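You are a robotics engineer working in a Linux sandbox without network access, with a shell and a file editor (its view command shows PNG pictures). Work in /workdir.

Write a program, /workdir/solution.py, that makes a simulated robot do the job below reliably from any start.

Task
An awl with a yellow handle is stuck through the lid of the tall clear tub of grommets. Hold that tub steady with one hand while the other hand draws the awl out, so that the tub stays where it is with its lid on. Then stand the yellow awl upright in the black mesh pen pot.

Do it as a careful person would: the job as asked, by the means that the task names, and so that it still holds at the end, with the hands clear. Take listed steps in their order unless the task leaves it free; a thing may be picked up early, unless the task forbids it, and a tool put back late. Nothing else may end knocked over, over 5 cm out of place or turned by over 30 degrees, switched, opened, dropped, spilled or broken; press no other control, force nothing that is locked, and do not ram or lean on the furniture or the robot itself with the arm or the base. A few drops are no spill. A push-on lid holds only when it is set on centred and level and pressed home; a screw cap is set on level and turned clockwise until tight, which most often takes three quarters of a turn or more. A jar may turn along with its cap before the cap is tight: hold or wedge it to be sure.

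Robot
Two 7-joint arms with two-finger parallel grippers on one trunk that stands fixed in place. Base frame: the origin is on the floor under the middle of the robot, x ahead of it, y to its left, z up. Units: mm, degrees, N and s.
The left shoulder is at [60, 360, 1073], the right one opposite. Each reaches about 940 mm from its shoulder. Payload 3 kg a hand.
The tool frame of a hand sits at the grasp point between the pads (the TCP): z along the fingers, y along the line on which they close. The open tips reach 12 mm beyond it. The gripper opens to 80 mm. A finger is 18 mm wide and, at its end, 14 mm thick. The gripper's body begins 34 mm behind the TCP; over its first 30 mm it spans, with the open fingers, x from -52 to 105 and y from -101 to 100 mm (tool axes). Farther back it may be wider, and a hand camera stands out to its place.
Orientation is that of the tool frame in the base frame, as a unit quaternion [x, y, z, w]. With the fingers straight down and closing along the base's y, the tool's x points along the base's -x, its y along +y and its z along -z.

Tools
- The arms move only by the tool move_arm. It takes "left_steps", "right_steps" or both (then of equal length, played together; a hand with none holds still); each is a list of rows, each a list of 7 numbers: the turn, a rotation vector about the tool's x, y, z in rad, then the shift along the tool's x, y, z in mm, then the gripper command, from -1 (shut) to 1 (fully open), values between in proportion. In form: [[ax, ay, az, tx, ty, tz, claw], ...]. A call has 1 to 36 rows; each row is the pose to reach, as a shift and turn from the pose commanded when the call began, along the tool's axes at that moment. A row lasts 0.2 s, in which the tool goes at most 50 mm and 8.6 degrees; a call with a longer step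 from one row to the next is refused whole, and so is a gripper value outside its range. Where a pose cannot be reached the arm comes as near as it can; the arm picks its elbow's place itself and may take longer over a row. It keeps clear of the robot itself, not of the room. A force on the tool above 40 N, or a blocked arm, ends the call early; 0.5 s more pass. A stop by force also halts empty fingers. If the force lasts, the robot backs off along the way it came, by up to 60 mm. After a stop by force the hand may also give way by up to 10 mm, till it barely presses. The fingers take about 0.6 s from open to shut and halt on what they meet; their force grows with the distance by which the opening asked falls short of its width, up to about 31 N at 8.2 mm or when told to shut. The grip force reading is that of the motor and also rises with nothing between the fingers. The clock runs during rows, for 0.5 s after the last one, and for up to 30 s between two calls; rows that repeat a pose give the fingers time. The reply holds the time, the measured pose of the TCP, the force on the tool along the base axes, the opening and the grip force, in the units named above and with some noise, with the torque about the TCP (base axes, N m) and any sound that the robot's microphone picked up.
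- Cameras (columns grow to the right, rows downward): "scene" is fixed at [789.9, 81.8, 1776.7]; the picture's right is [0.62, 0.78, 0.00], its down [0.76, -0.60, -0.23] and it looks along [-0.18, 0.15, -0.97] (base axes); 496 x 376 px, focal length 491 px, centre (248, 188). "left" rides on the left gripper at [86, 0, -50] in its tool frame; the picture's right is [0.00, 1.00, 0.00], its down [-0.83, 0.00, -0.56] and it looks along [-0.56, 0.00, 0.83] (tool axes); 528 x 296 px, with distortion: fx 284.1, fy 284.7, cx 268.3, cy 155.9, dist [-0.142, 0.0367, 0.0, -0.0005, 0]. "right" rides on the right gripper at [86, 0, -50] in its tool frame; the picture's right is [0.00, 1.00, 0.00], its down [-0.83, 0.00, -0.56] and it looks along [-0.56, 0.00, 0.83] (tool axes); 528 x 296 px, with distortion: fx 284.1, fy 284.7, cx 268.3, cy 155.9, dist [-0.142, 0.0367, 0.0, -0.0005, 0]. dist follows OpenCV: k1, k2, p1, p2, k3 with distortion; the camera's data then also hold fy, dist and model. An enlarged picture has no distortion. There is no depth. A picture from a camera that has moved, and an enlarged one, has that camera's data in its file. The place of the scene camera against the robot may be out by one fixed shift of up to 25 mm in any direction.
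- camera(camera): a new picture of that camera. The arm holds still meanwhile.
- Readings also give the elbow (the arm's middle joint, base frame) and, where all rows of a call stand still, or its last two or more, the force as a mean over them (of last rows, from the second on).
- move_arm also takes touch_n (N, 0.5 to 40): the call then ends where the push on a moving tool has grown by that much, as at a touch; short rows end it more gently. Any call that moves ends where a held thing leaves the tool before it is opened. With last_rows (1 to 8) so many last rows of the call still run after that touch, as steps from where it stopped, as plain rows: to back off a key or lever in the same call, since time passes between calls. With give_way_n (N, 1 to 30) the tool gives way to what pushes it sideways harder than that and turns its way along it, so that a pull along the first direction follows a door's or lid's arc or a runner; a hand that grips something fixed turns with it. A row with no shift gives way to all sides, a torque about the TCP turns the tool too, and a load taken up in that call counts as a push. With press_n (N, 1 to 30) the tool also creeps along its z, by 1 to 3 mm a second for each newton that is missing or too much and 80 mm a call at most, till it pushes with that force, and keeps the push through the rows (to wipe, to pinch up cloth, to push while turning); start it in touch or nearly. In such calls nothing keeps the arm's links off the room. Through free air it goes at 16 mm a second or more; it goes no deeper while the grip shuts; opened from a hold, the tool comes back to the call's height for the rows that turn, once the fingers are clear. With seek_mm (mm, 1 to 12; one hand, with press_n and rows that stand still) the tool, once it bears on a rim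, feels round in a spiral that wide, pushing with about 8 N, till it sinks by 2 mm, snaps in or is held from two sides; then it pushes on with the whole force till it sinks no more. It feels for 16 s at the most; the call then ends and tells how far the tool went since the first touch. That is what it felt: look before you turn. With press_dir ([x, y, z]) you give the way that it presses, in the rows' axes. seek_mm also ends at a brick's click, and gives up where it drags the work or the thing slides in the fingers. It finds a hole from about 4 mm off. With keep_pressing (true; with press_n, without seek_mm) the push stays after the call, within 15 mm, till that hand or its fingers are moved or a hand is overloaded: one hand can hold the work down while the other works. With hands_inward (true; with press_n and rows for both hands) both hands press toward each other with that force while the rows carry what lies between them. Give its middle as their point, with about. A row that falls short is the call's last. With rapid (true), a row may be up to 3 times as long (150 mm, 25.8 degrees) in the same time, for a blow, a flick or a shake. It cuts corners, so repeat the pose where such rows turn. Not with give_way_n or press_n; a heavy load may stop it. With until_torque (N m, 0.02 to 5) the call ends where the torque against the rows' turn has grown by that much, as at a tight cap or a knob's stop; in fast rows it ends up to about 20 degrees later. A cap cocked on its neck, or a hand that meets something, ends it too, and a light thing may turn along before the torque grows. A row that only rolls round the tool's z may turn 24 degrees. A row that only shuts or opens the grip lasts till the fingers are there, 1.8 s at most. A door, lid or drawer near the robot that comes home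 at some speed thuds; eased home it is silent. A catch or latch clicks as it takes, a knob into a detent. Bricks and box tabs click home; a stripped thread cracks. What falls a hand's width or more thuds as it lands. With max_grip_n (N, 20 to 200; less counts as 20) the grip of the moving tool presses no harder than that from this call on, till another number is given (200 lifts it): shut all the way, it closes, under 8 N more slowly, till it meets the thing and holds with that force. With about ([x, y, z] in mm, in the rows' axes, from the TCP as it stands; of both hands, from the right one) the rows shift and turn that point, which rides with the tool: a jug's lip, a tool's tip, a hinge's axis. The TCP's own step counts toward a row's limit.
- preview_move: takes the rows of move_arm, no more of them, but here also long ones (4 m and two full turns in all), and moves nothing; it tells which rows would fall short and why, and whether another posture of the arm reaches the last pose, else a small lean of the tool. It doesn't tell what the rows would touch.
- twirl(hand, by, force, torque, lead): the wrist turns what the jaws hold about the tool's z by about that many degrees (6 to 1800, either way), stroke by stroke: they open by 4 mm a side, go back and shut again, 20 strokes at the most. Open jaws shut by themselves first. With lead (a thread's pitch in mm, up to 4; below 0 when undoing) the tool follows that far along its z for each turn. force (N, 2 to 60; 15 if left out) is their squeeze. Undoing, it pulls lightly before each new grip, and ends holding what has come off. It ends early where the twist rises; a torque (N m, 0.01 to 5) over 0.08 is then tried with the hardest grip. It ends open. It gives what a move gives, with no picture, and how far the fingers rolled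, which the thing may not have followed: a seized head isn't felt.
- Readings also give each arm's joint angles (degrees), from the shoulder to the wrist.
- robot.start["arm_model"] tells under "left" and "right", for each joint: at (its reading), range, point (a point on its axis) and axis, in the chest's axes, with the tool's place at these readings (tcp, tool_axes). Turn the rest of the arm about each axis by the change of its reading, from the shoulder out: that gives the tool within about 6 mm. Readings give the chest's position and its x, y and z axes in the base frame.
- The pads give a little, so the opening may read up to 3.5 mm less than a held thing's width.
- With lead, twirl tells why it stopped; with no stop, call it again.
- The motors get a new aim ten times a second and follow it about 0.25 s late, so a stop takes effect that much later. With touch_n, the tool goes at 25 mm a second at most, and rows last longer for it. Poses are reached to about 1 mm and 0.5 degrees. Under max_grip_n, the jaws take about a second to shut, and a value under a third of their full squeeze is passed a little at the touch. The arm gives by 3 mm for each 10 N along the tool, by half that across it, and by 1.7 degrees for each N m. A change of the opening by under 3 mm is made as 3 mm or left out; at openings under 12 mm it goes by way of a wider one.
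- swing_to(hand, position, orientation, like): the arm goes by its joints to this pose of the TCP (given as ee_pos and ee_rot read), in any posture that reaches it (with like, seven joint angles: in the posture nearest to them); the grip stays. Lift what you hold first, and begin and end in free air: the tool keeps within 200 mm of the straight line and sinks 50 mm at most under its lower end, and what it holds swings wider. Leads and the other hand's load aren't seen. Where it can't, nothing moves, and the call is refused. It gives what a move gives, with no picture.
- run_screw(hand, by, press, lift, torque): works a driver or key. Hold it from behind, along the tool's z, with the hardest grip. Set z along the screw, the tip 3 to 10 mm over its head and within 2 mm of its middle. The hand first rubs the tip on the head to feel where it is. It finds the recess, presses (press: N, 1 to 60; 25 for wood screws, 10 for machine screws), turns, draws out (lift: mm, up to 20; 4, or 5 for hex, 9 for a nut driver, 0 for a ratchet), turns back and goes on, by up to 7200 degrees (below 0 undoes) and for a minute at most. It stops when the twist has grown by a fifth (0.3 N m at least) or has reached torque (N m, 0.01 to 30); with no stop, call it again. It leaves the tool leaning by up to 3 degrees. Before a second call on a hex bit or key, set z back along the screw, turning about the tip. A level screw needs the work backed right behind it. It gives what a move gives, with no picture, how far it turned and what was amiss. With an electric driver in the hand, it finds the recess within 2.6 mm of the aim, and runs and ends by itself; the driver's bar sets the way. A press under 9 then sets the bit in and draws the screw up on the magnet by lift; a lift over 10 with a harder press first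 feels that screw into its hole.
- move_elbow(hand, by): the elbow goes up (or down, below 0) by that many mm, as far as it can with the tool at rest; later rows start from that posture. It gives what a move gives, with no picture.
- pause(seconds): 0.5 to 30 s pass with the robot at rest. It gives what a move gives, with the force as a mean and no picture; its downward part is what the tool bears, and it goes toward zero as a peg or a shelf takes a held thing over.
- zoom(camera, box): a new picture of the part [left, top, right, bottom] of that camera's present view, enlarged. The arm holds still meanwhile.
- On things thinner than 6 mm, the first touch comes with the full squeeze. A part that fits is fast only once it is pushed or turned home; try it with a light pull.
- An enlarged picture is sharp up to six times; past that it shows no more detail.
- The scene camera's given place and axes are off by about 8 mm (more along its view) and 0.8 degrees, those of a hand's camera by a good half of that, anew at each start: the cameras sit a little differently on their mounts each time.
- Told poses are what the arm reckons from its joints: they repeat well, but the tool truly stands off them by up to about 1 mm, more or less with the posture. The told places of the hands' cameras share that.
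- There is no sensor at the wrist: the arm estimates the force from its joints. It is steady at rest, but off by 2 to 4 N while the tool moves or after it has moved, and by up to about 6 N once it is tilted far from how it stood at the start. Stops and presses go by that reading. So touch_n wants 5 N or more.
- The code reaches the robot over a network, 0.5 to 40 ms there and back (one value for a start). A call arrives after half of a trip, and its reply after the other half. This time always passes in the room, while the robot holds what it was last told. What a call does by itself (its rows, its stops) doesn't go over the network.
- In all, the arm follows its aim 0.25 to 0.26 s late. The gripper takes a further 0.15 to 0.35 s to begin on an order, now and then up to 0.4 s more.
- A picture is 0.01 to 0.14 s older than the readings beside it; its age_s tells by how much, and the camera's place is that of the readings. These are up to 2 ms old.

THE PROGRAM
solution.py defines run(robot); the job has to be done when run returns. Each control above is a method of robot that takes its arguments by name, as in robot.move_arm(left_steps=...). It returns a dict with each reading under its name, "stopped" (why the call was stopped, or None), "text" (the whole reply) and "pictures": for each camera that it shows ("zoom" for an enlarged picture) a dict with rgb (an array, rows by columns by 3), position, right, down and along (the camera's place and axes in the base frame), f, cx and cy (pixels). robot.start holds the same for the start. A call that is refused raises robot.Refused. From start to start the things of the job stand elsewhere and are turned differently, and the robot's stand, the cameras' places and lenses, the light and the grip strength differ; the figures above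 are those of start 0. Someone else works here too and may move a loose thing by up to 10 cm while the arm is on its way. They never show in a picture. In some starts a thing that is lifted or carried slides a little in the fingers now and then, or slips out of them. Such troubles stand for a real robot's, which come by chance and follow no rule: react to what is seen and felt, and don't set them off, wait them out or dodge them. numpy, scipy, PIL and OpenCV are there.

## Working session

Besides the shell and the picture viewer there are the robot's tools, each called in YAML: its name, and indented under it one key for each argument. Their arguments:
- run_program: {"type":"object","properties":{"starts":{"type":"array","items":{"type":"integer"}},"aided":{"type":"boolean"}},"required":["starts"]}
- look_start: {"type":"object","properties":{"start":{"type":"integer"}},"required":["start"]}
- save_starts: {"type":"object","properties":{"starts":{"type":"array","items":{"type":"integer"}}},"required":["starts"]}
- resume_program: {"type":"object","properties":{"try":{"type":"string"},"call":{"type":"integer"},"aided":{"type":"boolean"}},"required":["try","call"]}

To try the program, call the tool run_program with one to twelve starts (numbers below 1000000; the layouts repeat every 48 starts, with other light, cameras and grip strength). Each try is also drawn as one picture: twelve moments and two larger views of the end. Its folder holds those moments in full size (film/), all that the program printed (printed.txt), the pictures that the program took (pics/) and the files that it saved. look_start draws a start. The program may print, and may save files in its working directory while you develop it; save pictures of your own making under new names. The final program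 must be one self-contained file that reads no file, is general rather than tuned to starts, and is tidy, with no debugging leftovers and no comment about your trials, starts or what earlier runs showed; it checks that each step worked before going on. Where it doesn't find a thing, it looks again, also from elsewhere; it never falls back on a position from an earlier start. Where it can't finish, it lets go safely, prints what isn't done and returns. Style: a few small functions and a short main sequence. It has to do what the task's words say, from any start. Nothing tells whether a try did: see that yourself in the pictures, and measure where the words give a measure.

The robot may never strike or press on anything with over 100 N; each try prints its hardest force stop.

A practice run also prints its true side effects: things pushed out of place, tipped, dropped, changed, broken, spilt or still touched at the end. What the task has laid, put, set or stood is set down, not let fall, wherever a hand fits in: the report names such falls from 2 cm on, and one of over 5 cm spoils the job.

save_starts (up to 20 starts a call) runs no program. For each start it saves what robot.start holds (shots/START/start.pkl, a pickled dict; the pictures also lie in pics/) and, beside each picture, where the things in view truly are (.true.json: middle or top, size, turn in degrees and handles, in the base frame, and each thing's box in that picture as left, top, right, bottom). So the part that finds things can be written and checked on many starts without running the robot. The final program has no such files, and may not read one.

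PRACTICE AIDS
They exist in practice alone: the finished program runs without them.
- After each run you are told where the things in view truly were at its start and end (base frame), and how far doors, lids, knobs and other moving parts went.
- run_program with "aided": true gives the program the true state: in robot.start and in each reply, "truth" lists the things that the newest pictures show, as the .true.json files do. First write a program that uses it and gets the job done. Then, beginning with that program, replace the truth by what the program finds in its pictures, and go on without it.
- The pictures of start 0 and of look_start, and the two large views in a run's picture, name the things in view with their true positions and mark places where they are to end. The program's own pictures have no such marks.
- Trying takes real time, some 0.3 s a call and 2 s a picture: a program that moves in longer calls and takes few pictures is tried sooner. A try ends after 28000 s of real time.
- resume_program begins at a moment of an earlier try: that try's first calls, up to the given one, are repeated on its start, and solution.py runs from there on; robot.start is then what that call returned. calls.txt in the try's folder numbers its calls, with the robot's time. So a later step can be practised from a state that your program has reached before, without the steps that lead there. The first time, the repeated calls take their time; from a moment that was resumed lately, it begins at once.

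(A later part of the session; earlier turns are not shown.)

```bash
cd /workdir; sed -n 1,480p dev/main.py
```

```text
"""Hold the tub of grommets, draw the awl out of its lid and stand the awl in the pen pot."""
import contextlib
import itertools
from collections import namedtuple

import cv2
import numpy as np
from scipy.optimize import least_squares
from scipy.spatial.distance import cdist
from scipy.spatial.transform import Rotation as Rot

UP = np.array([0.0, 0.0, 1.0])
SIDE = {"left": 1, "right": -1}
OTHER = {"left": "right", "right": "left"}

# Sizes in mm; heights count from the table.
TABLE_GUESS = 760
LID_TOP, LID_RADIUS = 106, 49
POT_TOP, POT_RADIUS, POT_FLOOR = 98, 40, 5
AWL_LENGTH, HANDLE_LENGTH, HANDLE_WIDTH = 111, 40, 11
AWL_IN_TUB = np.outer([4 + AWL_LENGTH, 4], UP)
LIFT, PULL = 125, 80
LEAN, SLUMP = 11, 38
TRUNK = [0, 0, 2000, 170]

# How things look: (colour, height, inner radius, outer radius, weight) of level rings on one axis.
Look = namedtuple("Look", "name least rings")
HANDLE = Look("awl", 0.5, [("yellow", height, 0, 4, 0.625) for height in (117, 105, 92, 80)] + [("yellow", 110, 12, 20, -1.5)])
TUB = Look("tub", 0.6, HANDLE.rings + [("grey", 20, 0, 32, 0.3)])
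POT = Look("pen pot", 0.28, [("grey", 5, 0, 37, 0.6), ("grey", 5, 42, 50, -0.6), ("grey", 97, 37, 40, 1),
                            ("grey", 97, 42, 45, -0.5), ("grey", 97, 32, 35, -0.5)])
CLUTTER = Look("clutter", 0.4, [("black", 0, 0, 60, 1)])

# Viewpoints of the left hand (x, y, azimuth, tilt); the right hand mirrors them.
VIEWPOINTS = [(620, 280, -65, -5), (600, 220, 35, -30), (450, 250, 0, 0)]
PARKING = (380, 560, 32, 0)
VIEW_HEIGHT, WAIT_HEIGHT, CARRY_HEIGHT = 370, 300, 245
ROUNDS = 16


def log(*a):  # DEBUG
    print(*a, file=open("log.txt", "a"))  # DEBUG


class Setback(Exception):
    """A step did not work out, so the hands withdraw and the table is looked over again."""


class BadGrip(Setback):
    """The awl cannot be stood in the pot as it is held now."""


def heading(azimuth):
    return np.array([np.cos(np.radians(azimuth)), np.sin(np.radians(azimuth)), 0.0])


def tool(angles):
    """Fingers down, tilted toward an azimuth (the camera trails on the other side), then rolled: (azimuth, tilt, roll)."""
    return Rot.from_euler("ZYZ", np.array(angles) * [1, -1, 1] + [0, 180, 0], degrees=True)


# ---------------------------------------------------------------- seeing

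class View:
    """A hand camera's picture, with the camera's mounting error taken out."""

    def __init__(self, picture, hand, mount):
        self.picture, self.hand = picture, hand
        self.position, self.axes = self.pose(mount)
        red, green, blue = cv2.split(picture["rgb"].astype(np.float32))
        shade = np.log(green + 10)
        self.colours = {
            "yellow": np.clip((green - blue) / (green + blue + 20), 0, 1) * np.clip((red - green) / (0.15 * green + 1), 0, 1),
            "grey": np.clip(1 - (red - blue) / (0.7 * max(np.percentile(red - blue, 80), 20)), 0, 1),
            "black": red < 0.4 * np.percentile(red, 80),
            "pattern": shade - cv2.GaussianBlur(shade, (0, 0), 10)}

    def pose(self, mount):
        axes = np.c_[self.picture["right"], self.picture["down"], self.picture["along"]]
        return self.picture["position"] + axes @ mount[:3], axes @ Rot.from_rotvec(mount[3:], degrees=True).as_matrix()

    def plan(self, colour, points):
        """The colour seen at a grid of points; NaN outside the picture and behind the fingers."""
        c, ray = self.picture, (points - self.position) @ self.axes
        x, y = (ray[..., i] / np.maximum(ray[..., 2], 1e-3) for i in (0, 1))
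        r2, (k1, k2, p1, p2, k3) = x * x + y * y, c["dist"]
        gain = 1 + r2 * (k1 + r2 * (k2 + r2 * k3))
        u = c["cx"] - 0.5 + c["f"] * (x * gain + 2 * p1 * x * y + p2 * (r2 + 2 * x * x))
        v = c["cy"] - 0.5 + c["fy"] * (y * gain + 2 * p2 * x * y + p1 * (r2 + 2 * y * y))
        u[(r2 > 2) | (y > 0.28)] = -9
        return cv2.remap(np.float32(self.colours[colour]), np.float32(u), np.float32(v), cv2.INTER_LINEAR, borderValue=np.nan)


def grid(centre, half_x, half_y, step):
    x, y = np.meshgrid(np.arange(-half_x, half_x, step), np.arange(-half_y, half_y, step), indexing="ij")
    return centre + np.dstack([x, y, 0 * x])


def calibrate(views):
    """The cameras' mounting errors and the table's height that make the cloth's pattern agree in all views."""
    table, maps, matches = grid(np.array([650.0, 0, TABLE_GUESS]), 300, 550, 2), [], []
    for view in views:
        pattern = view.plan("pattern", table)
        maps.append((view, np.uint8(np.clip(128 + 100 * np.nan_to_num(pattern), 0, 255)),
                     cv2.erode(np.uint8(np.isfinite(pattern)), np.ones((25, 25)))))
    for (a, map_a, seen_a), (b, map_b, seen_b) in itertools.combinations(maps, 2):
        spots = cv2.goodFeaturesToTrack(map_a, 150, 0.1, 12, mask=seen_a & seen_b)
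        if spots is not None:
            twins, found, error = cv2.calcOpticalFlowPyrLK(map_a, map_b, spots, None, winSize=(21, 21), maxLevel=2)
            good = (found[:, 0] == 1) & (error[:, 0] < 20)
            matches.append([(v, (table[0, 0] + 2 * np.c_[p[good, 0, ::-1], np.zeros(good.sum())] - v.position) @ v.axes)
                            for v, p in ((a, spots), (b, twins))])

    def on_table(x, view, rays):
        position, axes = view.pose(x[:6] if view.hand == "left" else x[6:12])
        rays = rays @ axes.T
        return (position[:2] + rays[:, :2] * (TABLE_GUESS + x[12] - position[2]) / rays[:, 2:]).ravel()

    def misfit(x):
        return np.concatenate([on_table(x, *a) - on_table(x, *b) for a, b in matches] + [x / (([3] * 3 + [0.3] * 3) * 2 + [20])])

    x = least_squares(misfit, least_squares(misfit, np.zeros(13), loss="soft_l1").x, loss="cauchy", f_scale=1.5).x
    return {"left": x[:6], "right": x[6:12]}, TABLE_GUESS + x[12]


def likeness(views, look, places):
    """How much the views look as if the thing stood at each place of the grid."""
    step, total, count = places[1, 0, 0] - places[0, 0, 0], 0, 0
    for view in views:
        score, seen = 0, True
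        for colour, height, inner, outer, weight in look.rings:
            span = step * np.arange(-(outer // step) - 1, outer // step + 2)
            radius = np.hypot(span[:, None], span)
            ring = np.clip((outer - radius) / step + 0.5, 0, 1) * (np.clip((radius - inner) / step + 0.5, 0, 1) if inner else 1)
            plan = view.plan(colour, places + height * UP)
            share, value = (cv2.filter2D(m, -1, ring / ring.sum()) for m in (np.float32(np.isfinite(plan)), np.nan_to_num(plan)))
            score, seen = score + weight * value / np.maximum(share, 0.1), seen & (share > 0.75)
        total, count = total + seen * score, count + seen
    return total / (count + 0.5)


def find(views, look, near, within, taken=np.inf):
    """The point on the table under the thing, within reach of `near` and off a taken place; None if it is not there."""
    places = grid(near, within + 55, within + 55, 0.5 if within < 50 else 2)
    allowed = (np.linalg.norm(places - near, axis=2) <= within) & (np.linalg.norm(places - taken, axis=2) > 70)
    score = likeness(views, look, places) * allowed
    log("find", look.name, within, places.reshape(-1, 3)[score.argmax()].round(1), round(score.max(), 2))  # DEBUG
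    return places.reshape(-1, 3)[score.argmax()] if score.max() > look.least else None


def locate(views, look, *where):
    place = find(views, look, *where)
    if place is None:
        raise Setback(f"the {look.name} is not to be seen where it was looked for")
    return place


def gained(views, earlier, colour, points):
    """How much more of the colour the views show at these points than the earlier ones did."""
    now, then = (np.ma.masked_invalid([view.plan(colour, points) for view in group]).mean(0) for group in (views, earlier))
    return (now - then).filled(0)


def leaning(pot, azimuth, lean, off_centre):
    """The two ends of an awl that stands in the pot and passes the rim's height so far off centre, toward the azimuth."""
    along = tool((azimuth, -lean, 0)).apply(-UP)
    tip = pot + POT_TOP * UP + off_centre * heading(azimuth) - (POT_TOP - POT_FLOOR) * along / along[2]
    return tip + np.outer([AWL_LENGTH, 0], along)


def find_in_pot(views, earlier, pot):
    """How far and toward which azimuth the awl leans in the pot; None if it is not in there."""
    poses = list(itertools.product((6, 13, 20, 29, SLUMP), range(0, 360, 4)))
    handles = np.array([np.linspace(*leaning(pot, azimuth, lean, POT_RADIUS - 7 + 3 * (lean == SLUMP)), 28)[1:10] for lean, azimuth in poses])
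    scores = gained(views, earlier, "yellow", handles).mean(1)
    log("in pot", poses[scores.argmax()], scores.reshape(5, -1).max(1).round(2))  # DEBUG
    return poses[scores.argmax()] if scores.max() > 0.2 else None


def find_fallen(views, earlier, middle):
    """The awl's two ends, handle first, if it has come to lie on the table."""
    places = grid(middle + HANDLE_WIDTH / 2 * UP, 400, 700, 2)
    blob = cv2.GaussianBlur(gained(views, earlier, "yellow", places), (0, 0), 4)
    centres, fits = grid(places.reshape(-1, 3)[blob.argmax()], 10, 10, 1).reshape(-1, 1, 3), []
    for azimuth in range(0, 360, 2):
        ends, along = centres - HANDLE_LENGTH / 2 * heading(azimuth), np.outer(np.arange(1, 100, 2), heading(azimuth))
        handle = gained(views, earlier, "yellow", ends + along[:HANDLE_LENGTH // 2]).mean(1)
        needle = gained(views, earlier, "pattern", ends + along[HANDLE_LENGTH // 2:] - 2 * UP).mean(1)
        best = (handle + 0.3 * needle).argmax()
        fits.append((handle[best] + 0.3 * needle[best], azimuth, ends[best, 0]))
    score, azimuth, end = max(fits)
    log("fallen", end, azimuth, round(score, 2), round(blob.max(), 2), "middle", (end + 55.5 * heading(azimuth)).round())  # DEBUG
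    if score < 0.28:
        raise Setback("the awl is not to be seen")
    return end + np.outer([0, AWL_LENGTH], heading(azimuth))


# ---------------------------------------------------------------- planning

def lattice(xs, ys, zs):
    """A box as a cluster of small balls (x, y, z, radius)."""
    spans = (np.linspace(low + 3, high - 3, 2 + int((high - low) / 16)) for low, high in (xs, ys, zs))
    return [(*point, 5) for point in itertools.product(*spans)]


HAND = np.array(lattice((-20, 20), (-101, 101), (-110, -34)) + lattice((-52, -30), (-15, 15), (-82, -46))
                + lattice((-9, 9), (-35, 35), (-34, 12))
                + [(91, y, -67, 16) for y in (-8, 8)] + [(x, 0, -92, 14) for x in (35, 50, 65)]
                + [(0, 0, z, 48) for z in (-140, -170, -200, -250)] + [(-45, y, -130, 26) for y in (-45, 45)])
Scene = namedtuple("Scene", "tub pot clutter")
Load = namedtuple("Load", "hand slant tip")
Route = namedtuple("Route", "hand points angles joints margin balls")


class Arm:
    """An arm's kinematics, for many postures at once."""

    def __init__(self, start, hand):
        model, chest = start["arm_model"][hand], np.array(start["chest position"])
        self.hand, self.zero, (self.low, self.high) = hand, np.array(model["at"]), np.array(model["range"]).T
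        self.points, self.axes = model["point"] + chest, np.array(model["axis"])
        self.tcp, self.rotation = model["tcp"] + chest, Rot.from_matrix(np.array(model["tool_axes"]).T)

    def forward(self, joints):
        turn, shift, points, axes = Rot.identity(len(joints)), 0, [], []
        for point, axis, angle in zip(self.points, self.axes, (joints - self.zero).T):
            points.append(turn.apply(point) + shift)
            axes.append(turn.apply(axis))
            turn = turn * Rot.from_rotvec(np.outer(angle, axis), degrees=True)
            shift = points[-1] - turn.apply(point)
        return turn.apply(self.tcp) + shift, turn * self.rotation, np.stack(points, 1), np.stack(axes, 1)

    def inverse(self, positions, rotations, joints):
        """Joint angles near the given ones, and how many degrees they keep from the joints' limits."""
        for _ in range(30):
            tcp, rotation, points, axes = self.forward(joints)
            error = np.c_[(positions - tcp) / 300, (rotations * rotation.inv()).as_rotvec()]
            jacobian = np.dstack([np.cross(axes, tcp[:, None] - points) / 300, axes])
            damped = jacobian.transpose(0, 2, 1) @ jacobian + 1e-3 * np.eye(6)
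            step = np.degrees(jacobian @ np.linalg.solve(damped, error[..., None]))[..., 0]
            joints = joints + step / np.maximum(1, abs(step).max(1, keepdims=True) / 25)
            joints[:, 6] = (joints[:, 6] - self.low[6] + 16) % 360 + self.low[6] - 16
            joints = np.clip(joints, self.low - 16, self.high + 16)
        room = np.minimum(joints - self.low, self.high - joints) - [0, 0, 0, 22, 0, 0, 0]
        return joints, np.where(np.linalg.norm(error, axis=1) < 0.005, room.min(1), -99)

    def balls(self, joints):
        """Hand and forearm as balls (x, y, z, radius)."""
        tcp, rotation, points, axes = self.forward(joints[None])
        forearm = np.linspace(points[0, 4] - 35 * SIDE[self.hand] * axes[0, 5], points[0, 3], 7)
        return np.vstack([np.c_[tcp + rotation[0].apply(HAND[:, :3]), HAND[:, 3]], np.c_[forearm, np.full(7, 68)]])

    def routes(self, options, posts, table):
        """The reachable ones among lists of (point, angles), with their margins to joint limits and standing things."""
        wrists, options = zip(*itertools.product((0, 130, -130), options))
        points, angles = np.array(options, float).transpose(2, 0, 1, 3)
        away = points[:, 0] - self.points[0]
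        joints = np.array([[0, 30, 0, 100, wrist, 60, 0] for wrist in wrists], float)
        joints[:, 0] = np.degrees(np.arctan2(away[:, 1], away[:, 0])) * self.axes[0, 2]
        postures, room = [], 99
        for i in range(points.shape[1]):
            joints, left = self.inverse(points[:, i], tool(angles[:, i]), joints)
            postures.append(joints)
            room = np.minimum(room, left)
        routes = []
        for i in np.flatnonzero(room > 3):
            joints = np.array(postures)[:, i]
            balls = [self.balls(posture) for posture in joints]
            margin = min(2 * room[i], 90 - abs(joints[0, 2]), gap_to_posts(np.vstack(balls), posts), (balls[0][-7:, 2] - 68 - table).min())
            routes.append(Route(self.hand, points[i], angles[i], joints, margin, balls))
        return [route for route in routes if route.margin > 5]


def gap_to_posts(balls, posts):
    """The least distance from the balls to upright cylinders (x, y, top, radius)."""
    beside = np.maximum(cdist(balls[:, :2], posts[:, :2]) - posts[:, 3], 0)
    return (np.hypot(beside, np.maximum(balls[:, 2:3] - posts[:, 2], 0)) - balls[:, 3:]).min()


def gap_between(a, b):
    return (cdist(a[:, :3], b[:, :3]) - a[:, 3:] - b[:, 3]).min()


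def post(foot, height, radius):
    return [[*(foot + height * UP), radius]]


def from_above(end, way_in, over, azimuth, tilt):
    """Last pose first: the end of a reach, its beginning, and a lookout from which the camera sees the place."""
    lookout = over - (45 + 1.5 * tilt) * heading(azimuth)
    return [(end, (azimuth, tilt, 0)), (end - LIFT * way_in, (azimuth, tilt, 0)), (lookout, (azimuth, tilt / 3, 0))]


def straight_down(end, angles, *further):
    return [(end + move, angles) for move in (0, LIFT * UP, 2 * LIFT * UP, *further)]


def hold_options(tub):
    """Ways to clasp the tub's top edge: the hand is rolled, one finger on the lid, the other on the wall."""
    for azimuth, roll in itertools.product(range(-110, 111, 5), (45, -45, 135, -135)):
        ahead, low_side = heading(azimuth), -np.sign(np.tan(np.radians(roll))) * heading(azimuth + 90)
        end = tub + (LID_TOP + 1) * UP - 44 * ahead + 9 * low_side
        yield [(end + up * UP - back * ahead, (azimuth, 72, roll)) for up, back in ((-8, 0), (0, 45), (120, 45), (200, 155))]


def draw_options(tub):
    for azimuth, tilt in itertools.product(range(0, 360, 15), (0, -15, 15, -30, 30, -45, 45)):
        yield from_above(tub + (LID_TOP + 13) * UP, -UP, tub + WAIT_HEIGHT * UP, azimuth, tilt)


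def pick_options(awl):
    """Ways to take the lying awl by the end of its handle, with the fingers slanting toward the needle."""
    azimuth = np.degrees(np.arctan2(*(awl[0] - awl[1])[1::-1]))
    for tilt in (-45, -30, -15):
        yield straight_down(awl[0] - 6 * heading(azimuth) + 10 * UP, (azimuth, tilt, 0))


def slumped_options(pot, azimuth):
    """Ways to reach into the pot for the handle of an awl that has slid down toward the azimuth."""
    for facing in (0, 180):
        yield straight_down(pot + 14 * heading(azimuth) + 80 * UP, (azimuth + facing, 0, 0))


def rake_options(spot):
    """Ways to set the shut fingertips down just beyond a spot of the lying awl and pull it to the hand's side."""
    for azimuth, tilt in itertools.product(range(0, 360, 20), (-45, -20)):
        edge = spot - 8 * heading(azimuth) - HANDLE_WIDTH / 2 * UP
        yield straight_down(edge - tool((azimuth, tilt, 0)).apply([-9, 0, 12]), (azimuth, tilt, 0), PULL * heading(azimuth))


def lay_options(scene, load):
    """Ways to lay the awl down as flat as the grip allows, in line with the foremost thing."""
    for y, azimuth in itertools.product(range(-400, 401, 50), (135, 180, 225)):
        tip = np.array([min(scene.tub[0], scene.pot[0]) + 60, y, scene.pot[2] + HANDLE_WIDTH / 2])
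        angles = (azimuth, max(load.slant - 90, -55), 0)
        yield straight_down(tip - tool(angles).apply(load.tip), angles)


def stand_options(pot, load):
    """Ways to set the tip on the pot's floor so that the handle leans just a little against the rim."""
    for azimuth, lean in itertools.product(range(0, 360, 15), (LEAN, -LEAN)):
        (end, tip), tilt = leaning(pot, azimuth + 180 * (lean > 0), LEAN, POT_RADIUS - 11), lean + load.slant
        if abs(tilt) < max(45, abs(load.slant)):
            grasp = tip - tool((azimuth, tilt, 0)).apply(load.tip)
            yield from_above(grasp, (tip - end) / AWL_LENGTH, pot + CARRY_HEIGHT * UP, azimuth, tilt)


def obstacles(scene, *things, slack=0):
    sizes = {"tub": (LID_TOP, LID_RADIUS - slack), "pot": (POT_TOP, POT_RADIUS - slack)}
    return np.vstack([scene.clutter] + [post(getattr(scene, thing), *sizes[thing]) for thing in things])


def stand_route(arm, joints, scene, load):
    """A roomy way to the pot with the hand fairly upright and no wide turn from these joint angles."""
    routes = arm.routes(stand_options(scene.pot, load), obstacles(scene, "tub"), scene.pot[2])
    return max(routes, key=lambda r: min(r.margin, 20) - 0.3 * abs(r.angles[0, 1]) - 0.05 * abs(r.joints[2] - joints).max(), default=None)


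def load_of(route, position, awl):
    """How the awl, given by its two ends, sits in the hand: its slant to the fingers and its tip in tool axes."""
    end, tip = tool(route.angles[0]).inv().apply(awl - position)
    return Load(route.hand, round(np.degrees(np.arctan2(tip[0] - end[0], tip[2] - end[2]))), tip)


def keep_apart(arm, parked, hold, draw):
    """Whether the holder can come in under the waiting drawer, and the drawer then come down beside it."""
    way_in = [arm.balls(joints) for joints in np.linspace(parked, hold.joints[-1], 6)]
    return (gap_between(hold.balls[0], draw.balls[0]) > 5 and gap_between(np.vstack(hold.balls), draw.balls[1]) > 15
            and all(gap_between(balls, draw.balls[-1]) > 25 for balls in hold.balls + way_in))


def plan_draw(arms, parked, scene):
    """Which hand holds the tub, and how, and how the other one takes the awl."""
    posts, table, plans = obstacles(scene, "pot"), scene.tub[2], []
    for holder, drawer in OTHER.items():
        draws = arms[drawer].routes(draw_options(scene.tub), posts, table)
        loads = {d.angles[0, 1]: load_of(d, d.points[0], scene.tub + AWL_IN_TUB) for d in draws}
        stands = {tilt: stand_route(arms[drawer], parked[drawer], scene, load) for tilt, load in loads.items()}
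        for hold, draw in itertools.product(arms[holder].routes(hold_options(scene.tub), posts, table), draws):
            azimuth, tilt, _ = draw.angles[0]
            if stands[tilt] and abs(heading(hold.angles[0, 0]) @ heading(azimuth)) > 0.4:
                margin = min(hold.margin, draw.margin)
                plans.append((min(margin, 25) + 0.03 * margin - 0.4 * abs(tilt), hold, draw))
    for _, hold, draw in sorted(plans, key=lambda plan: -plan[0]):
        if keep_apart(arms[hold.hand], parked[hold.hand], hold, draw):
            return hold, draw
    raise Setback("the tub and the pot cannot be reached together")


def plan_pick(arms, scene, awl, options, posts):
    """The best of these ways to take the awl with a grip that can also stand it in the pot; None if there is none."""
    picks = [pick for arm in arms.values() for pick in arm.routes(options, posts, scene.pot[2])]
    for pick in sorted(picks, key=lambda r: 0.3 * r.angles[0, 1] - min(r.margin, 20) - 0.03 * r.margin):
        if stand_route(arms[pick.hand], pick.joints[1], scene, load_of(pick, pick.points[0], awl)):
            return pick
    return None


def openness(scene, route, index):
    """How good a place this point of the route is for the awl: clear of tub and pot, yet near the pot."""
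    to_tub, to_pot = np.linalg.norm([scene.tub, scene.pot] - route.points[index], axis=1)
    return min(to_tub, to_pot, 240) - 0.2 * to_pot + min(route.margin, 20)


def plan_rake(arms, scene, awl):
    """How to pull the awl into the open, by its handle rather than its needle, and not toward the table's edge."""
    posts, foremost, plans = obstacles(scene, "tub", "pot", slack=5), min(scene.tub[0], scene.pot[0]) - 50, []
    for distance, arm in itertools.product((10, 25, 60, 95), arms.values()):
        for rake in arm.routes(rake_options(awl[0] + distance / AWL_LENGTH * (awl[1] - awl[0])), posts, scene.pot[2]):
            if rake.points[3, 0] > min(foremost, rake.points[0, 0]):
                plans.append((openness(scene, rake, 3) - 1.5 * distance, rake))
    if not plans:
        raise Setback("the awl lies where no hand gets at it")
    return max(plans, key=lambda plan: plan[0])[1]


def plan_lay(arm, scene, load):
    lays = arm.routes(lay_options(scene, load), obstacles(scene, "tub", "pot"), scene.pot[2])
    if not lays:
        raise Setback("there is no room to lay the awl down")
    return max(lays, key=lambda lay: openness(scene, lay, 0))


# ---------------------------------------------------------------- moving

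class Rig:
    """The robot, with its last readings and what it has learnt and done so far."""

    def __init__(self, robot):
        self.robot, self.now = robot, robot.start
        self.arms = {hand: Arm(robot.start, hand) for hand in SIDE}
        self.mounts, self.table, self.first_views = {hand: np.zeros(6) for hand in SIDE}, TABLE_GUESS, None
        self.opening = {hand: 80 for hand in SIDE}
        self.reaches = []
        self.scene, self.load, self.drawn = None, None, False

    def position(self, hand):
        return np.array(self.now[hand + "_ee_pos"], float)

    def joints(self, hand):
        return np.array(self.now[hand + "_joint angles"], float)

    def gap(self, hand):
        return self.now[hand + "_finger_gap"]

    def rows(self, hand, shifts, **options):
        rows = [[0, 0, 0, *map(float, shift), self.opening[hand] / 40 - 1] for shift in shifts]
        self.now = self.robot.move_arm(**{hand + "_steps": rows}, **options)
        return not self.now["stopped"]

    def into_tool(self, hand, vector):
        return Rot.from_quat(self.now[hand + "_ee_rot"]).inv().apply(vector)

    def slide(self, hand, target, step=30, **options):
        """Go straight to the target; False if something stopped the hand."""
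        shift = self.into_tool(hand, target - self.position(hand))
        count = int(min(np.linalg.norm(shift) / step + 1, 36))
        done = self.rows(hand, np.linspace(0 * shift, shift, count + 1)[1:], **options)
        if not done or np.linalg.norm(self.position(hand) - target) > 2: log("slide", hand, (self.position(hand) - target).round(1), self.now[hand + "_contact_force"], self.gap(hand), self.now["stopped"])  # DEBUG
        return done

    def go(self, hand, target, step=30, **options):
        if not self.slide(hand, target, step, **options) or np.linalg.norm(self.position(hand) - target) > 5:
            raise Setback(f"the {hand} hand did not get through")

    def swing(self, hand, position, angles, joints):
        self.now = self.robot.swing_to(hand=hand, position=list(position), orientation=list(tool(angles).as_quat()), like=list(joints))
        if abs(joints - self.joints(hand)).max() > 15: print("swing", hand, np.round(joints), self.joints(hand), self.now["stopped"])  # DEBUG
        if self.now["stopped"]:
            raise Setback(f"the {hand} arm was stopped")

    def enter(self, route, index=-1):
        self.swing(route.hand, route.points[index], route.angles[index], route.joints[index])

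    def jaws(self, hand, opening):
        self.opening[hand] = opening
        self.rows(hand, np.zeros((5, 3)))

    def touch(self, hand, target, what):
        """Feel the way to a surface that should lie a little short of the target."""
```

```bash
cd /workdir; sed -n 480,720p dev/main.py; cp dev/main_v5.py solution.py
```

```text
        """Feel the way to a surface that should lie a little short of the target."""
        if self.slide(hand, target, 1.5, touch_n=5):
            raise Setback(f"the {hand} hand did not meet {what}")

    def look(self, hand):
        return View(self.robot.camera(camera=hand)["pictures"][hand], hand, self.mounts[hand])

    def visit(self, hand, x, y, azimuth, tilt):
        position, angles = np.array([x, y * SIDE[hand], self.table + VIEW_HEIGHT]), (azimuth * SIDE[hand], tilt, 0)
        joints, _ = self.arms[hand].inverse(position, tool([angles]), np.array([[15.0, 0, 0, 110, 0, 70, 0]]))
        self.swing(hand, position, angles, joints[0])

    def reach(self, hand, opening):
        """Note that the hand goes down among the things; the list returned takes the points of its way back."""
        self.reaches.append((hand, opening, []))
        return self.reaches[-1][2]

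    def back_out(self):
        """The hand that went in last lets go of all but a carried awl and leaves the way it came."""
        hand, opening, way_back = self.reaches.pop()
        if not self.carries(hand):
            self.jaws(hand, opening)
        for point in reversed(way_back):
            self.slide(hand, point, 10)
        return hand

    def withdraw(self):
        hands = [self.back_out() for _ in list(self.reaches)]
        for hand in dict.fromkeys(hands[::-1] + list(SIDE)):
            if not self.carries(hand):
                self.visit(hand, *PARKING)

    def carries(self, hand):
        if self.load is None or self.load.hand != hand:
            return False
        by_needle = np.linalg.norm(self.load.tip) < AWL_LENGTH - HANDLE_LENGTH
        return abs(self.gap(hand) - (NEEDLE_WIDTH if by_needle else HANDLE_WIDTH)) < 4

    def carrying(self):
        return any(map(self.carries, SIDE))

    def check_load(self):
        if not self.carrying():
            raise Setback("the awl is not in the fingers")


# ---------------------------------------------------------------- the job

def trace(rig, hand, tag):  # DEBUG
    if "truth" in rig.robot.start:  # DEBUG
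        T = {t["name"]: t for t in rig.robot.camera(camera=hand)["truth"]}  # DEBUG
        a = T.get("grommet awl")  # DEBUG
        log("trace", tag, "t", rig.now["t"], "gap", rig.gap(hand), "F", rig.now[hand + "_contact_force"], a and (rig.into_tool(hand, a["centre"] - rig.position(hand)).round(1), a["centre"], a["tilt"]), [T[k]["centre"] for k in ("tall tub", "pen pot") if k in T])  # DEBUG


def survey(rig, shift):
    """Look over the table with both hands, from viewpoints shifted forward by so much."""
    views = []
    for (x, *rest), hand in itertools.product(VIEWPOINTS, SIDE):
        rig.visit(hand, x + shift, *rest)
        views.append(rig.look(hand))
    if rig.first_views is None:
        rig.mounts, rig.table = calibrate(views)
        views = rig.first_views = [View(view.picture, view.hand, rig.mounts[view.hand]) for view in views]
    return views


def make_out(views, middle, tub):
    pot, places = locate(views, POT, middle, 620, tub), grid(middle, 400, 900, 15)
    places = places[likeness(views, CLUTTER, places) > CLUTTER.least]
    places = places[(places[:, 0] > min(tub[0], pot[0])) & (cdist(places, [tub, pot]).min(1) > 130)]
    return Scene(tub, pot, np.vstack([TRUNK] + [post(place, 170, 20) for place in places]))


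def tub_shift(rig, scene, hand):
    return locate([rig.look(hand)], HANDLE, scene.tub, 12) - scene.tub


def hold_tub(rig, scene, hold, draw):
    """Clasp the tub's edge and press it down, guided by the camera of the hand that waits above."""
    hand = hold.hand
    rig.jaws(hand, 50)
    rig.enter(draw)
    rig.enter(hold)
    way_back = rig.reach(hand, 50)
    for point, step in ((hold.points[2], 30), (hold.points[1], 8)):
        way_back.append(rig.position(hand))
        rig.go(hand, point + tub_shift(rig, scene, draw.hand), step, touch_n=10 if step < 10 else 40)
    end = hold.points[0] + tub_shift(rig, scene, draw.hand)
    trace(rig, draw.hand, "before hold")  # DEBUG
    way_back += [rig.position(hand), end + 12 * UP]
    rig.go(hand, end + 8 * UP, 5, touch_n=10)
    rig.touch(hand, end - 8 * UP, "the lid")
    for rig.opening[hand] in (50, 40):
        rig.rows(hand, np.zeros((8, 3)), press_n=16, press_dir=list(rig.into_tool(hand, -UP)), keep_pressing=True)
    log("hold", (rig.position(hand) - end).round(1), rig.now[hand + "_contact_force"], rig.gap(hand), rig.now[hand + "_gripper_force"])  # DEBUG
    if rig.now[hand + "_contact_force"][2] < 10 or abs(rig.position(hand) - end).max() > 6:
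        raise Setback("the tub is not held")


def take_awl(rig, route, awl, shift=0):
    """Come down until the fingertips rest beside the awl, grip it and lift it straight up."""
    hand, (end, above) = route.hand, route.points[:2] + shift
    rig.jaws(hand, 28)
    rig.enter(route, 1)
    rig.reach(hand, 28).append(above)
    rig.go(hand, above)
    rig.go(hand, end + 20 * UP, 8, touch_n=10)
    rig.touch(hand, end - 10 * UP, "the surface beside the awl")
    rig.jaws(hand, 0)
    rig.load = load_of(route, rig.position(hand), awl + shift)
    log("take", (rig.position(hand) - end).round(1), rig.load.slant, rig.load.tip.round(1))  # DEBUG
    trace(rig, hand, "pinched")  # DEBUG
    rig.check_load()
    rig.go(hand, above, 8)
    rig.reaches.pop()
    trace(rig, hand, "lifted")  # DEBUG


def draw_awl(rig, scene):
    rig.withdraw()
    hold, draw = plan_draw(rig.arms, {hand: rig.joints(hand) for hand in SIDE}, scene)
    log("plan", hold.hand, hold.angles[0], int(hold.margin), draw.angles[0], int(draw.margin))  # DEBUG
    hold_tub(rig, scene, hold, draw)
    shift = tub_shift(rig, scene, draw.hand)
    trace(rig, draw.hand, "held")  # DEBUG
    rig.scene, rig.drawn = scene._replace(tub=scene.tub + shift), True
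    take_awl(rig, draw, scene.tub + AWL_IN_TUB, shift)
    rig.withdraw()


def pick_up_awl(rig, scene, awl):
    rig.withdraw()
    pick = plan_pick(rig.arms, {hand: rig.joints(hand) for hand in SIDE}, scene, awl)
    log("pick", pick.hand, pick.angles[0], int(pick.margin))  # DEBUG
    rig.enter(pick)
    take_awl(rig, pick, awl)
    rig.go(pick.hand, pick.points[2], 15)


def lay_awl(rig, scene):
    """Lay the awl down in the open, where it can be taken up with a better grip."""
    lay = plan_lay(rig.arms[rig.load.hand], scene, rig.load)
    hand, (end, near, above) = lay.hand, lay.points
    log("lay", end.round(), lay.angles[0], int(lay.margin))  # DEBUG
    rig.enter(lay)
    rig.reach(hand, 28).append(above)
    rig.go(hand, near, 15)
    rig.slide(hand, end - 10 * UP, 3.5, touch_n=7)
    trace(rig, hand, "laid")  # DEBUG
    rig.load = None
    rig.back_out()


def come_over_pot(rig, scene):
    """Bring the awl over the pot, following the pot if it stands elsewhere by now; the route and its correction."""
    hand = rig.load.hand
    for _ in range(3):
        rig.check_load()
        route = stand_route(rig.arms[hand], rig.joints(hand), scene, rig.load)
        if route is None:
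            raise BadGrip("this grip does not bring the awl into the pot")
        log("stand", route.angles[0], int(route.margin))  # DEBUG
        rig.enter(route)
        view = rig.look(hand)
        pot = locate([view], POT, scene.pot, 130, scene.tub)
        if np.linalg.norm(pot - scene.pot) < 10:
            trace(rig, hand, "lookout")  # DEBUG
            rig.enter(route, 1)
            return route, locate([view, rig.look(hand)], POT, pot, 12) - scene.pot
        scene = scene._replace(pot=pot)
    raise Setback("the pot does not stay in one place")


def stand_awl(rig, scene):
    """Lower the awl until its tip bears on the pot's floor, and let it lean against the rim."""
    route, shift = come_over_pot(rig, scene)
    hand, (end, entry) = route.hand, route.points[:2] + shift
    trace(rig, hand, "entry")  # DEBUG
    way_back = rig.reach(hand, 26)
    way_back.append(entry)
    rig.go(hand, entry)
    if not rig.slide(hand, end + 0.12 * (entry - end), 8, touch_n=8) or rig.slide(hand, end - 0.06 * (entry - end), 1.5, touch_n=5):
        raise BadGrip("the awl did not come down on the floor of the pot")
    log("down", (rig.position(hand) - end).round(1))  # DEBUG
    trace(rig, hand, "down")  # DEBUG
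    rig.check_load()
    rig.load = None
    rig.jaws(hand, 16)
    way_back.append(rig.position(hand) + 40 * UP)
    rig.back_out()
    trace(rig, hand, "stood")  # DEBUG


def work_round(rig, number):
    """Look over the table and do what is still to be done; True once the awl is seen to stand in the pot."""
    if number:
        rig.withdraw()
    views, middle = survey(rig, 30 * (number % 3)), np.array([600.0, 0, rig.table])
    if not rig.drawn:
        rig.scene = make_out(views, middle, locate(views, TUB, middle, 620))
        draw_awl(rig, rig.scene)
    else:
        rig.scene = scene = make_out(views, middle, rig.scene.tub)
        if rig.carrying():
            rig.withdraw()
        elif find(views, HANDLE, scene.pot, POT_RADIUS) is not None:
            return True
        elif (tub := find(views, TUB, scene.tub, 120, scene.pot)) is not None:
            draw_awl(rig, scene._replace(tub=tub))
        else:
            pick_up_awl(rig, scene, find_fallen(views, rig.first_views, middle))
    try:
        stand_awl(rig, rig.scene)
    except BadGrip as setback:
        print(f"Changing the grip, because {setback}.")
        put_away(rig)
    return False


def put_away(rig):
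    """Take both hands back and lay down an awl that is still in the fingers."""
    rig.withdraw()
    if rig.carrying():
        lay_awl(rig, rig.scene)
        rig.withdraw()


def run(robot):
    rig = Rig(robot)
    for number in range(ROUNDS):
        try:
            if work_round(rig, number):
                print("Done: the awl stands in the pen pot.")
                return
        except (Setback, robot.Refused) as setback:
            print(f"Looking again, because {setback}.")
            log("SETBACK", rig.now["t"], setback, rig.now["stopped"])  # DEBUG
    with contextlib.suppress(Setback, robot.Refused):
        put_away(rig)
    print("Not done: the awl is not seen to stand in the pen pot." if rig.drawn else "Not done: the awl is not drawn out.")
```

```bash
cd /workdir; cat dev/t9.py; echo ------; cat dev/t3.py; echo -----; cat dev/lg.sh; echo -----; cat dev/e16.py; echo ----; cat dev/data2.py; echo; cat dev/layouts.py
```

```text
import sys,time,pickle; sys.path.insert(0,'/workdir/dev')
from t3 import *
rng=np.random.default_rng(int(sys.argv[1]))
from collections import Counter
C=Counter(); T=[]
def azof(v): return np.degrees(np.arctan2(v[1],v[0]))
for n in range(int(sys.argv[2])):
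    s=rng.integers(48); tub,pot=layout(s); sc=Scene(np.r_[tub,760],np.r_[pot,760],np.array([TRUNK],float))
    while True:
        mid=tub+rng.choice([0,0.5,1])*(pot-tub)+rng.normal(0,90,2); az=rng.uniform(0,360)
        end=np.r_[mid,765.5]-55*heading(az); pts=end[:2]+np.outer(np.arange(0,111,5),heading(az)[:2])
        if mid[0]<880 and mid[0]>min(tub[0],pot[0])-150 and cdist(pts,[tub,pot]).min()>45: break
    k=[]; awl=end+np.outer([0,111],heading(az)); t=time.time(); H=[]
    try:
        for i in range(6):
            H.append((awl[0,:2].round().astype(int).tolist(),round(azof(awl[1]-awl[0]))))
            p=plan_pick(arms,sc,awl,list(pick_options(awl)),obstacles(sc,'tub','pot'))
            if p: k.append('pick'); break
            r=plan_rake(arms,sc,awl); pull=heading(r.angles[0,0]); u=(awl[1]-awl[0])/111
            spot=r.points[0]+tool(r.angles[0]).apply([-9,0,12])+8*pull; d=(spot-awl[0])@u; k.append('r'); H.append((round(d),int(r.angles[0,0])))
            for j in range(16):
                u=(awl[1]-awl[0])/111; v=np.cross(UP,u); c=awl[0]+30*u; a,b=4*pull@u,4*pull@v; e=d-30
                vy=b/(1+e*e/500); w=vy*e/500; c=c+a*u+vy*v; u=heading(azof(u)+np.degrees(w)); awl=np.array([c-30*u,c+81*u])
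    except Setback as e: k.append('X')
    if k[-1]!='pick' or len(k)>4: print(s,tub,pot,H,k[-1])
    C[''.join(k)]+=1; T.append(time.time()-t)
print(C,np.mean(T),max(T))
------
import sys,time,pickle; sys.path.insert(0,'/workdir/dev')
from main import *
from layouts import layout
d=pickle.load(open('/workdir/shots/0/start.pkl','rb'))
arms={h:Arm(d,h) for h in SIDE}
x,y,a,t=PARKING
parked={h:arms[h].inverse(np.array([x,y*SIDE[h],1130.]),tool([(a*SIDE[h],t,0)]),np.array([[15.0, 0, 0, 110, 0, 70, 0]]))[0][0] for h in SIDE}
def show(s,tub,pot):
    sc=Scene(np.r_[tub,760],np.r_[pot,760],np.array([TRUNK],float)); t=time.time()
    try:
        h,dr=plan_draw(arms,parked,sc); st=stand_route(arms[dr.hand],dr.joints[1],sc,load_of(dr.hand,dr.points[0],dr.angles[0],sc.tub+4*UP))
        print(s,tub,pot,h.hand,h.angles[0,[0,2]],'m%d'%h.margin,'| draw',dr.angles[0,:2],'m%d'%dr.margin,'gap %d'%gap_between(h.balls[0],dr.balls[0]),'| stand',st.angles[0,:2],'m%d'%st.margin,'t%.1f'%(time.time()-t),flush=True)
    except Setback as e: print(s,e)
if __name__=='__main__':
  for s in (map(int,sys.argv[1:]) if sys.argv[1:] else range(48)): show(s,*layout(s))
-----
#!/bin/bash
# usage: lg.sh run start
sed 's/array//g; s/\.0\b//g; s/the force on the tool changed by as much as was asked.*/touch/; s/; the commanded pose.*//; s/  */ /g; s/\[ /[/g' /workdir/runs/$1_start$2/log.txt | cut -c1-175
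-----


_stand, _count = come_over_pot, [0]
def come_over_pot(rig, scene):
    """Practice only: let go of the awl once on the way, to get fallen awls to recover."""
    _count[0] += 1
    if _count[0] == 1:
        rng = np.random.default_rng(int(abs(scene.pot[0] * 1000)))
        hand = rig.load.hand
        rig.slide(hand, rig.position(hand) + rng.uniform(0.25, 0.75) * (scene.pot - scene.tub), 20)
        rig.jaws(hand, 28)
    return _stand(rig, scene)
----
import sys,glob,pickle,os; sys.path.insert(0,'/workdir/dev')
from cam import load
import main; from main import *
from layouts import layout
def pics(d): return sorted(glob.glob(d+'/pics/*.png'))[3:]
def hand_of(f): return f.split('_')[-1][:-4]
def surveyed(d):
    fs=pics(d); c='/tmp/cal_'+d.replace('/','_')+'.pkl'
    if not os.path.exists(c): pickle.dump(calibrate([View(load(f[:-4]),hand_of(f),np.zeros(6)) for f in fs[:6]]),open(c,'wb'))
    m,z=pickle.load(open(c,'rb'))
    return [View(load(f[:-4]),hand_of(f),m[hand_of(f)]) for f in fs],z

import json,numpy as np
def layout(s):
    T={}
    for c in ['left','right','scene']:
        for t in json.load(open(f'/workdir/shots/{s%48}/pics/000_{c}.true.json'))['things']: T[t['name']]=t
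    return np.array(T['tall tub']['centre'][:2]),np.array(T['pen pot']['centre'][:2])
if __name__=='__main__':
  L=np.array([60,360]);R=np.array([60,-360]);n=np.linalg.norm
  for s in range(48):
    t,p=layout(s)
    l=max(n(t-L),n(p-L)); r=max(n(t-R),n(p-R))
    print(s,t,p,'tubL %d tubR %d potL %d potR %d | L %d R %d best %s%d'%(n(t-L),n(t-R),n(p-L),n(p-R),l,r,'L' if l<r else 'R',min(l,r)),'sep %d az %d'%(n(p-t),np.degrees(np.arctan2(*(p-t)[::-1]))), '***' if min(l,r)>780 else '')
```

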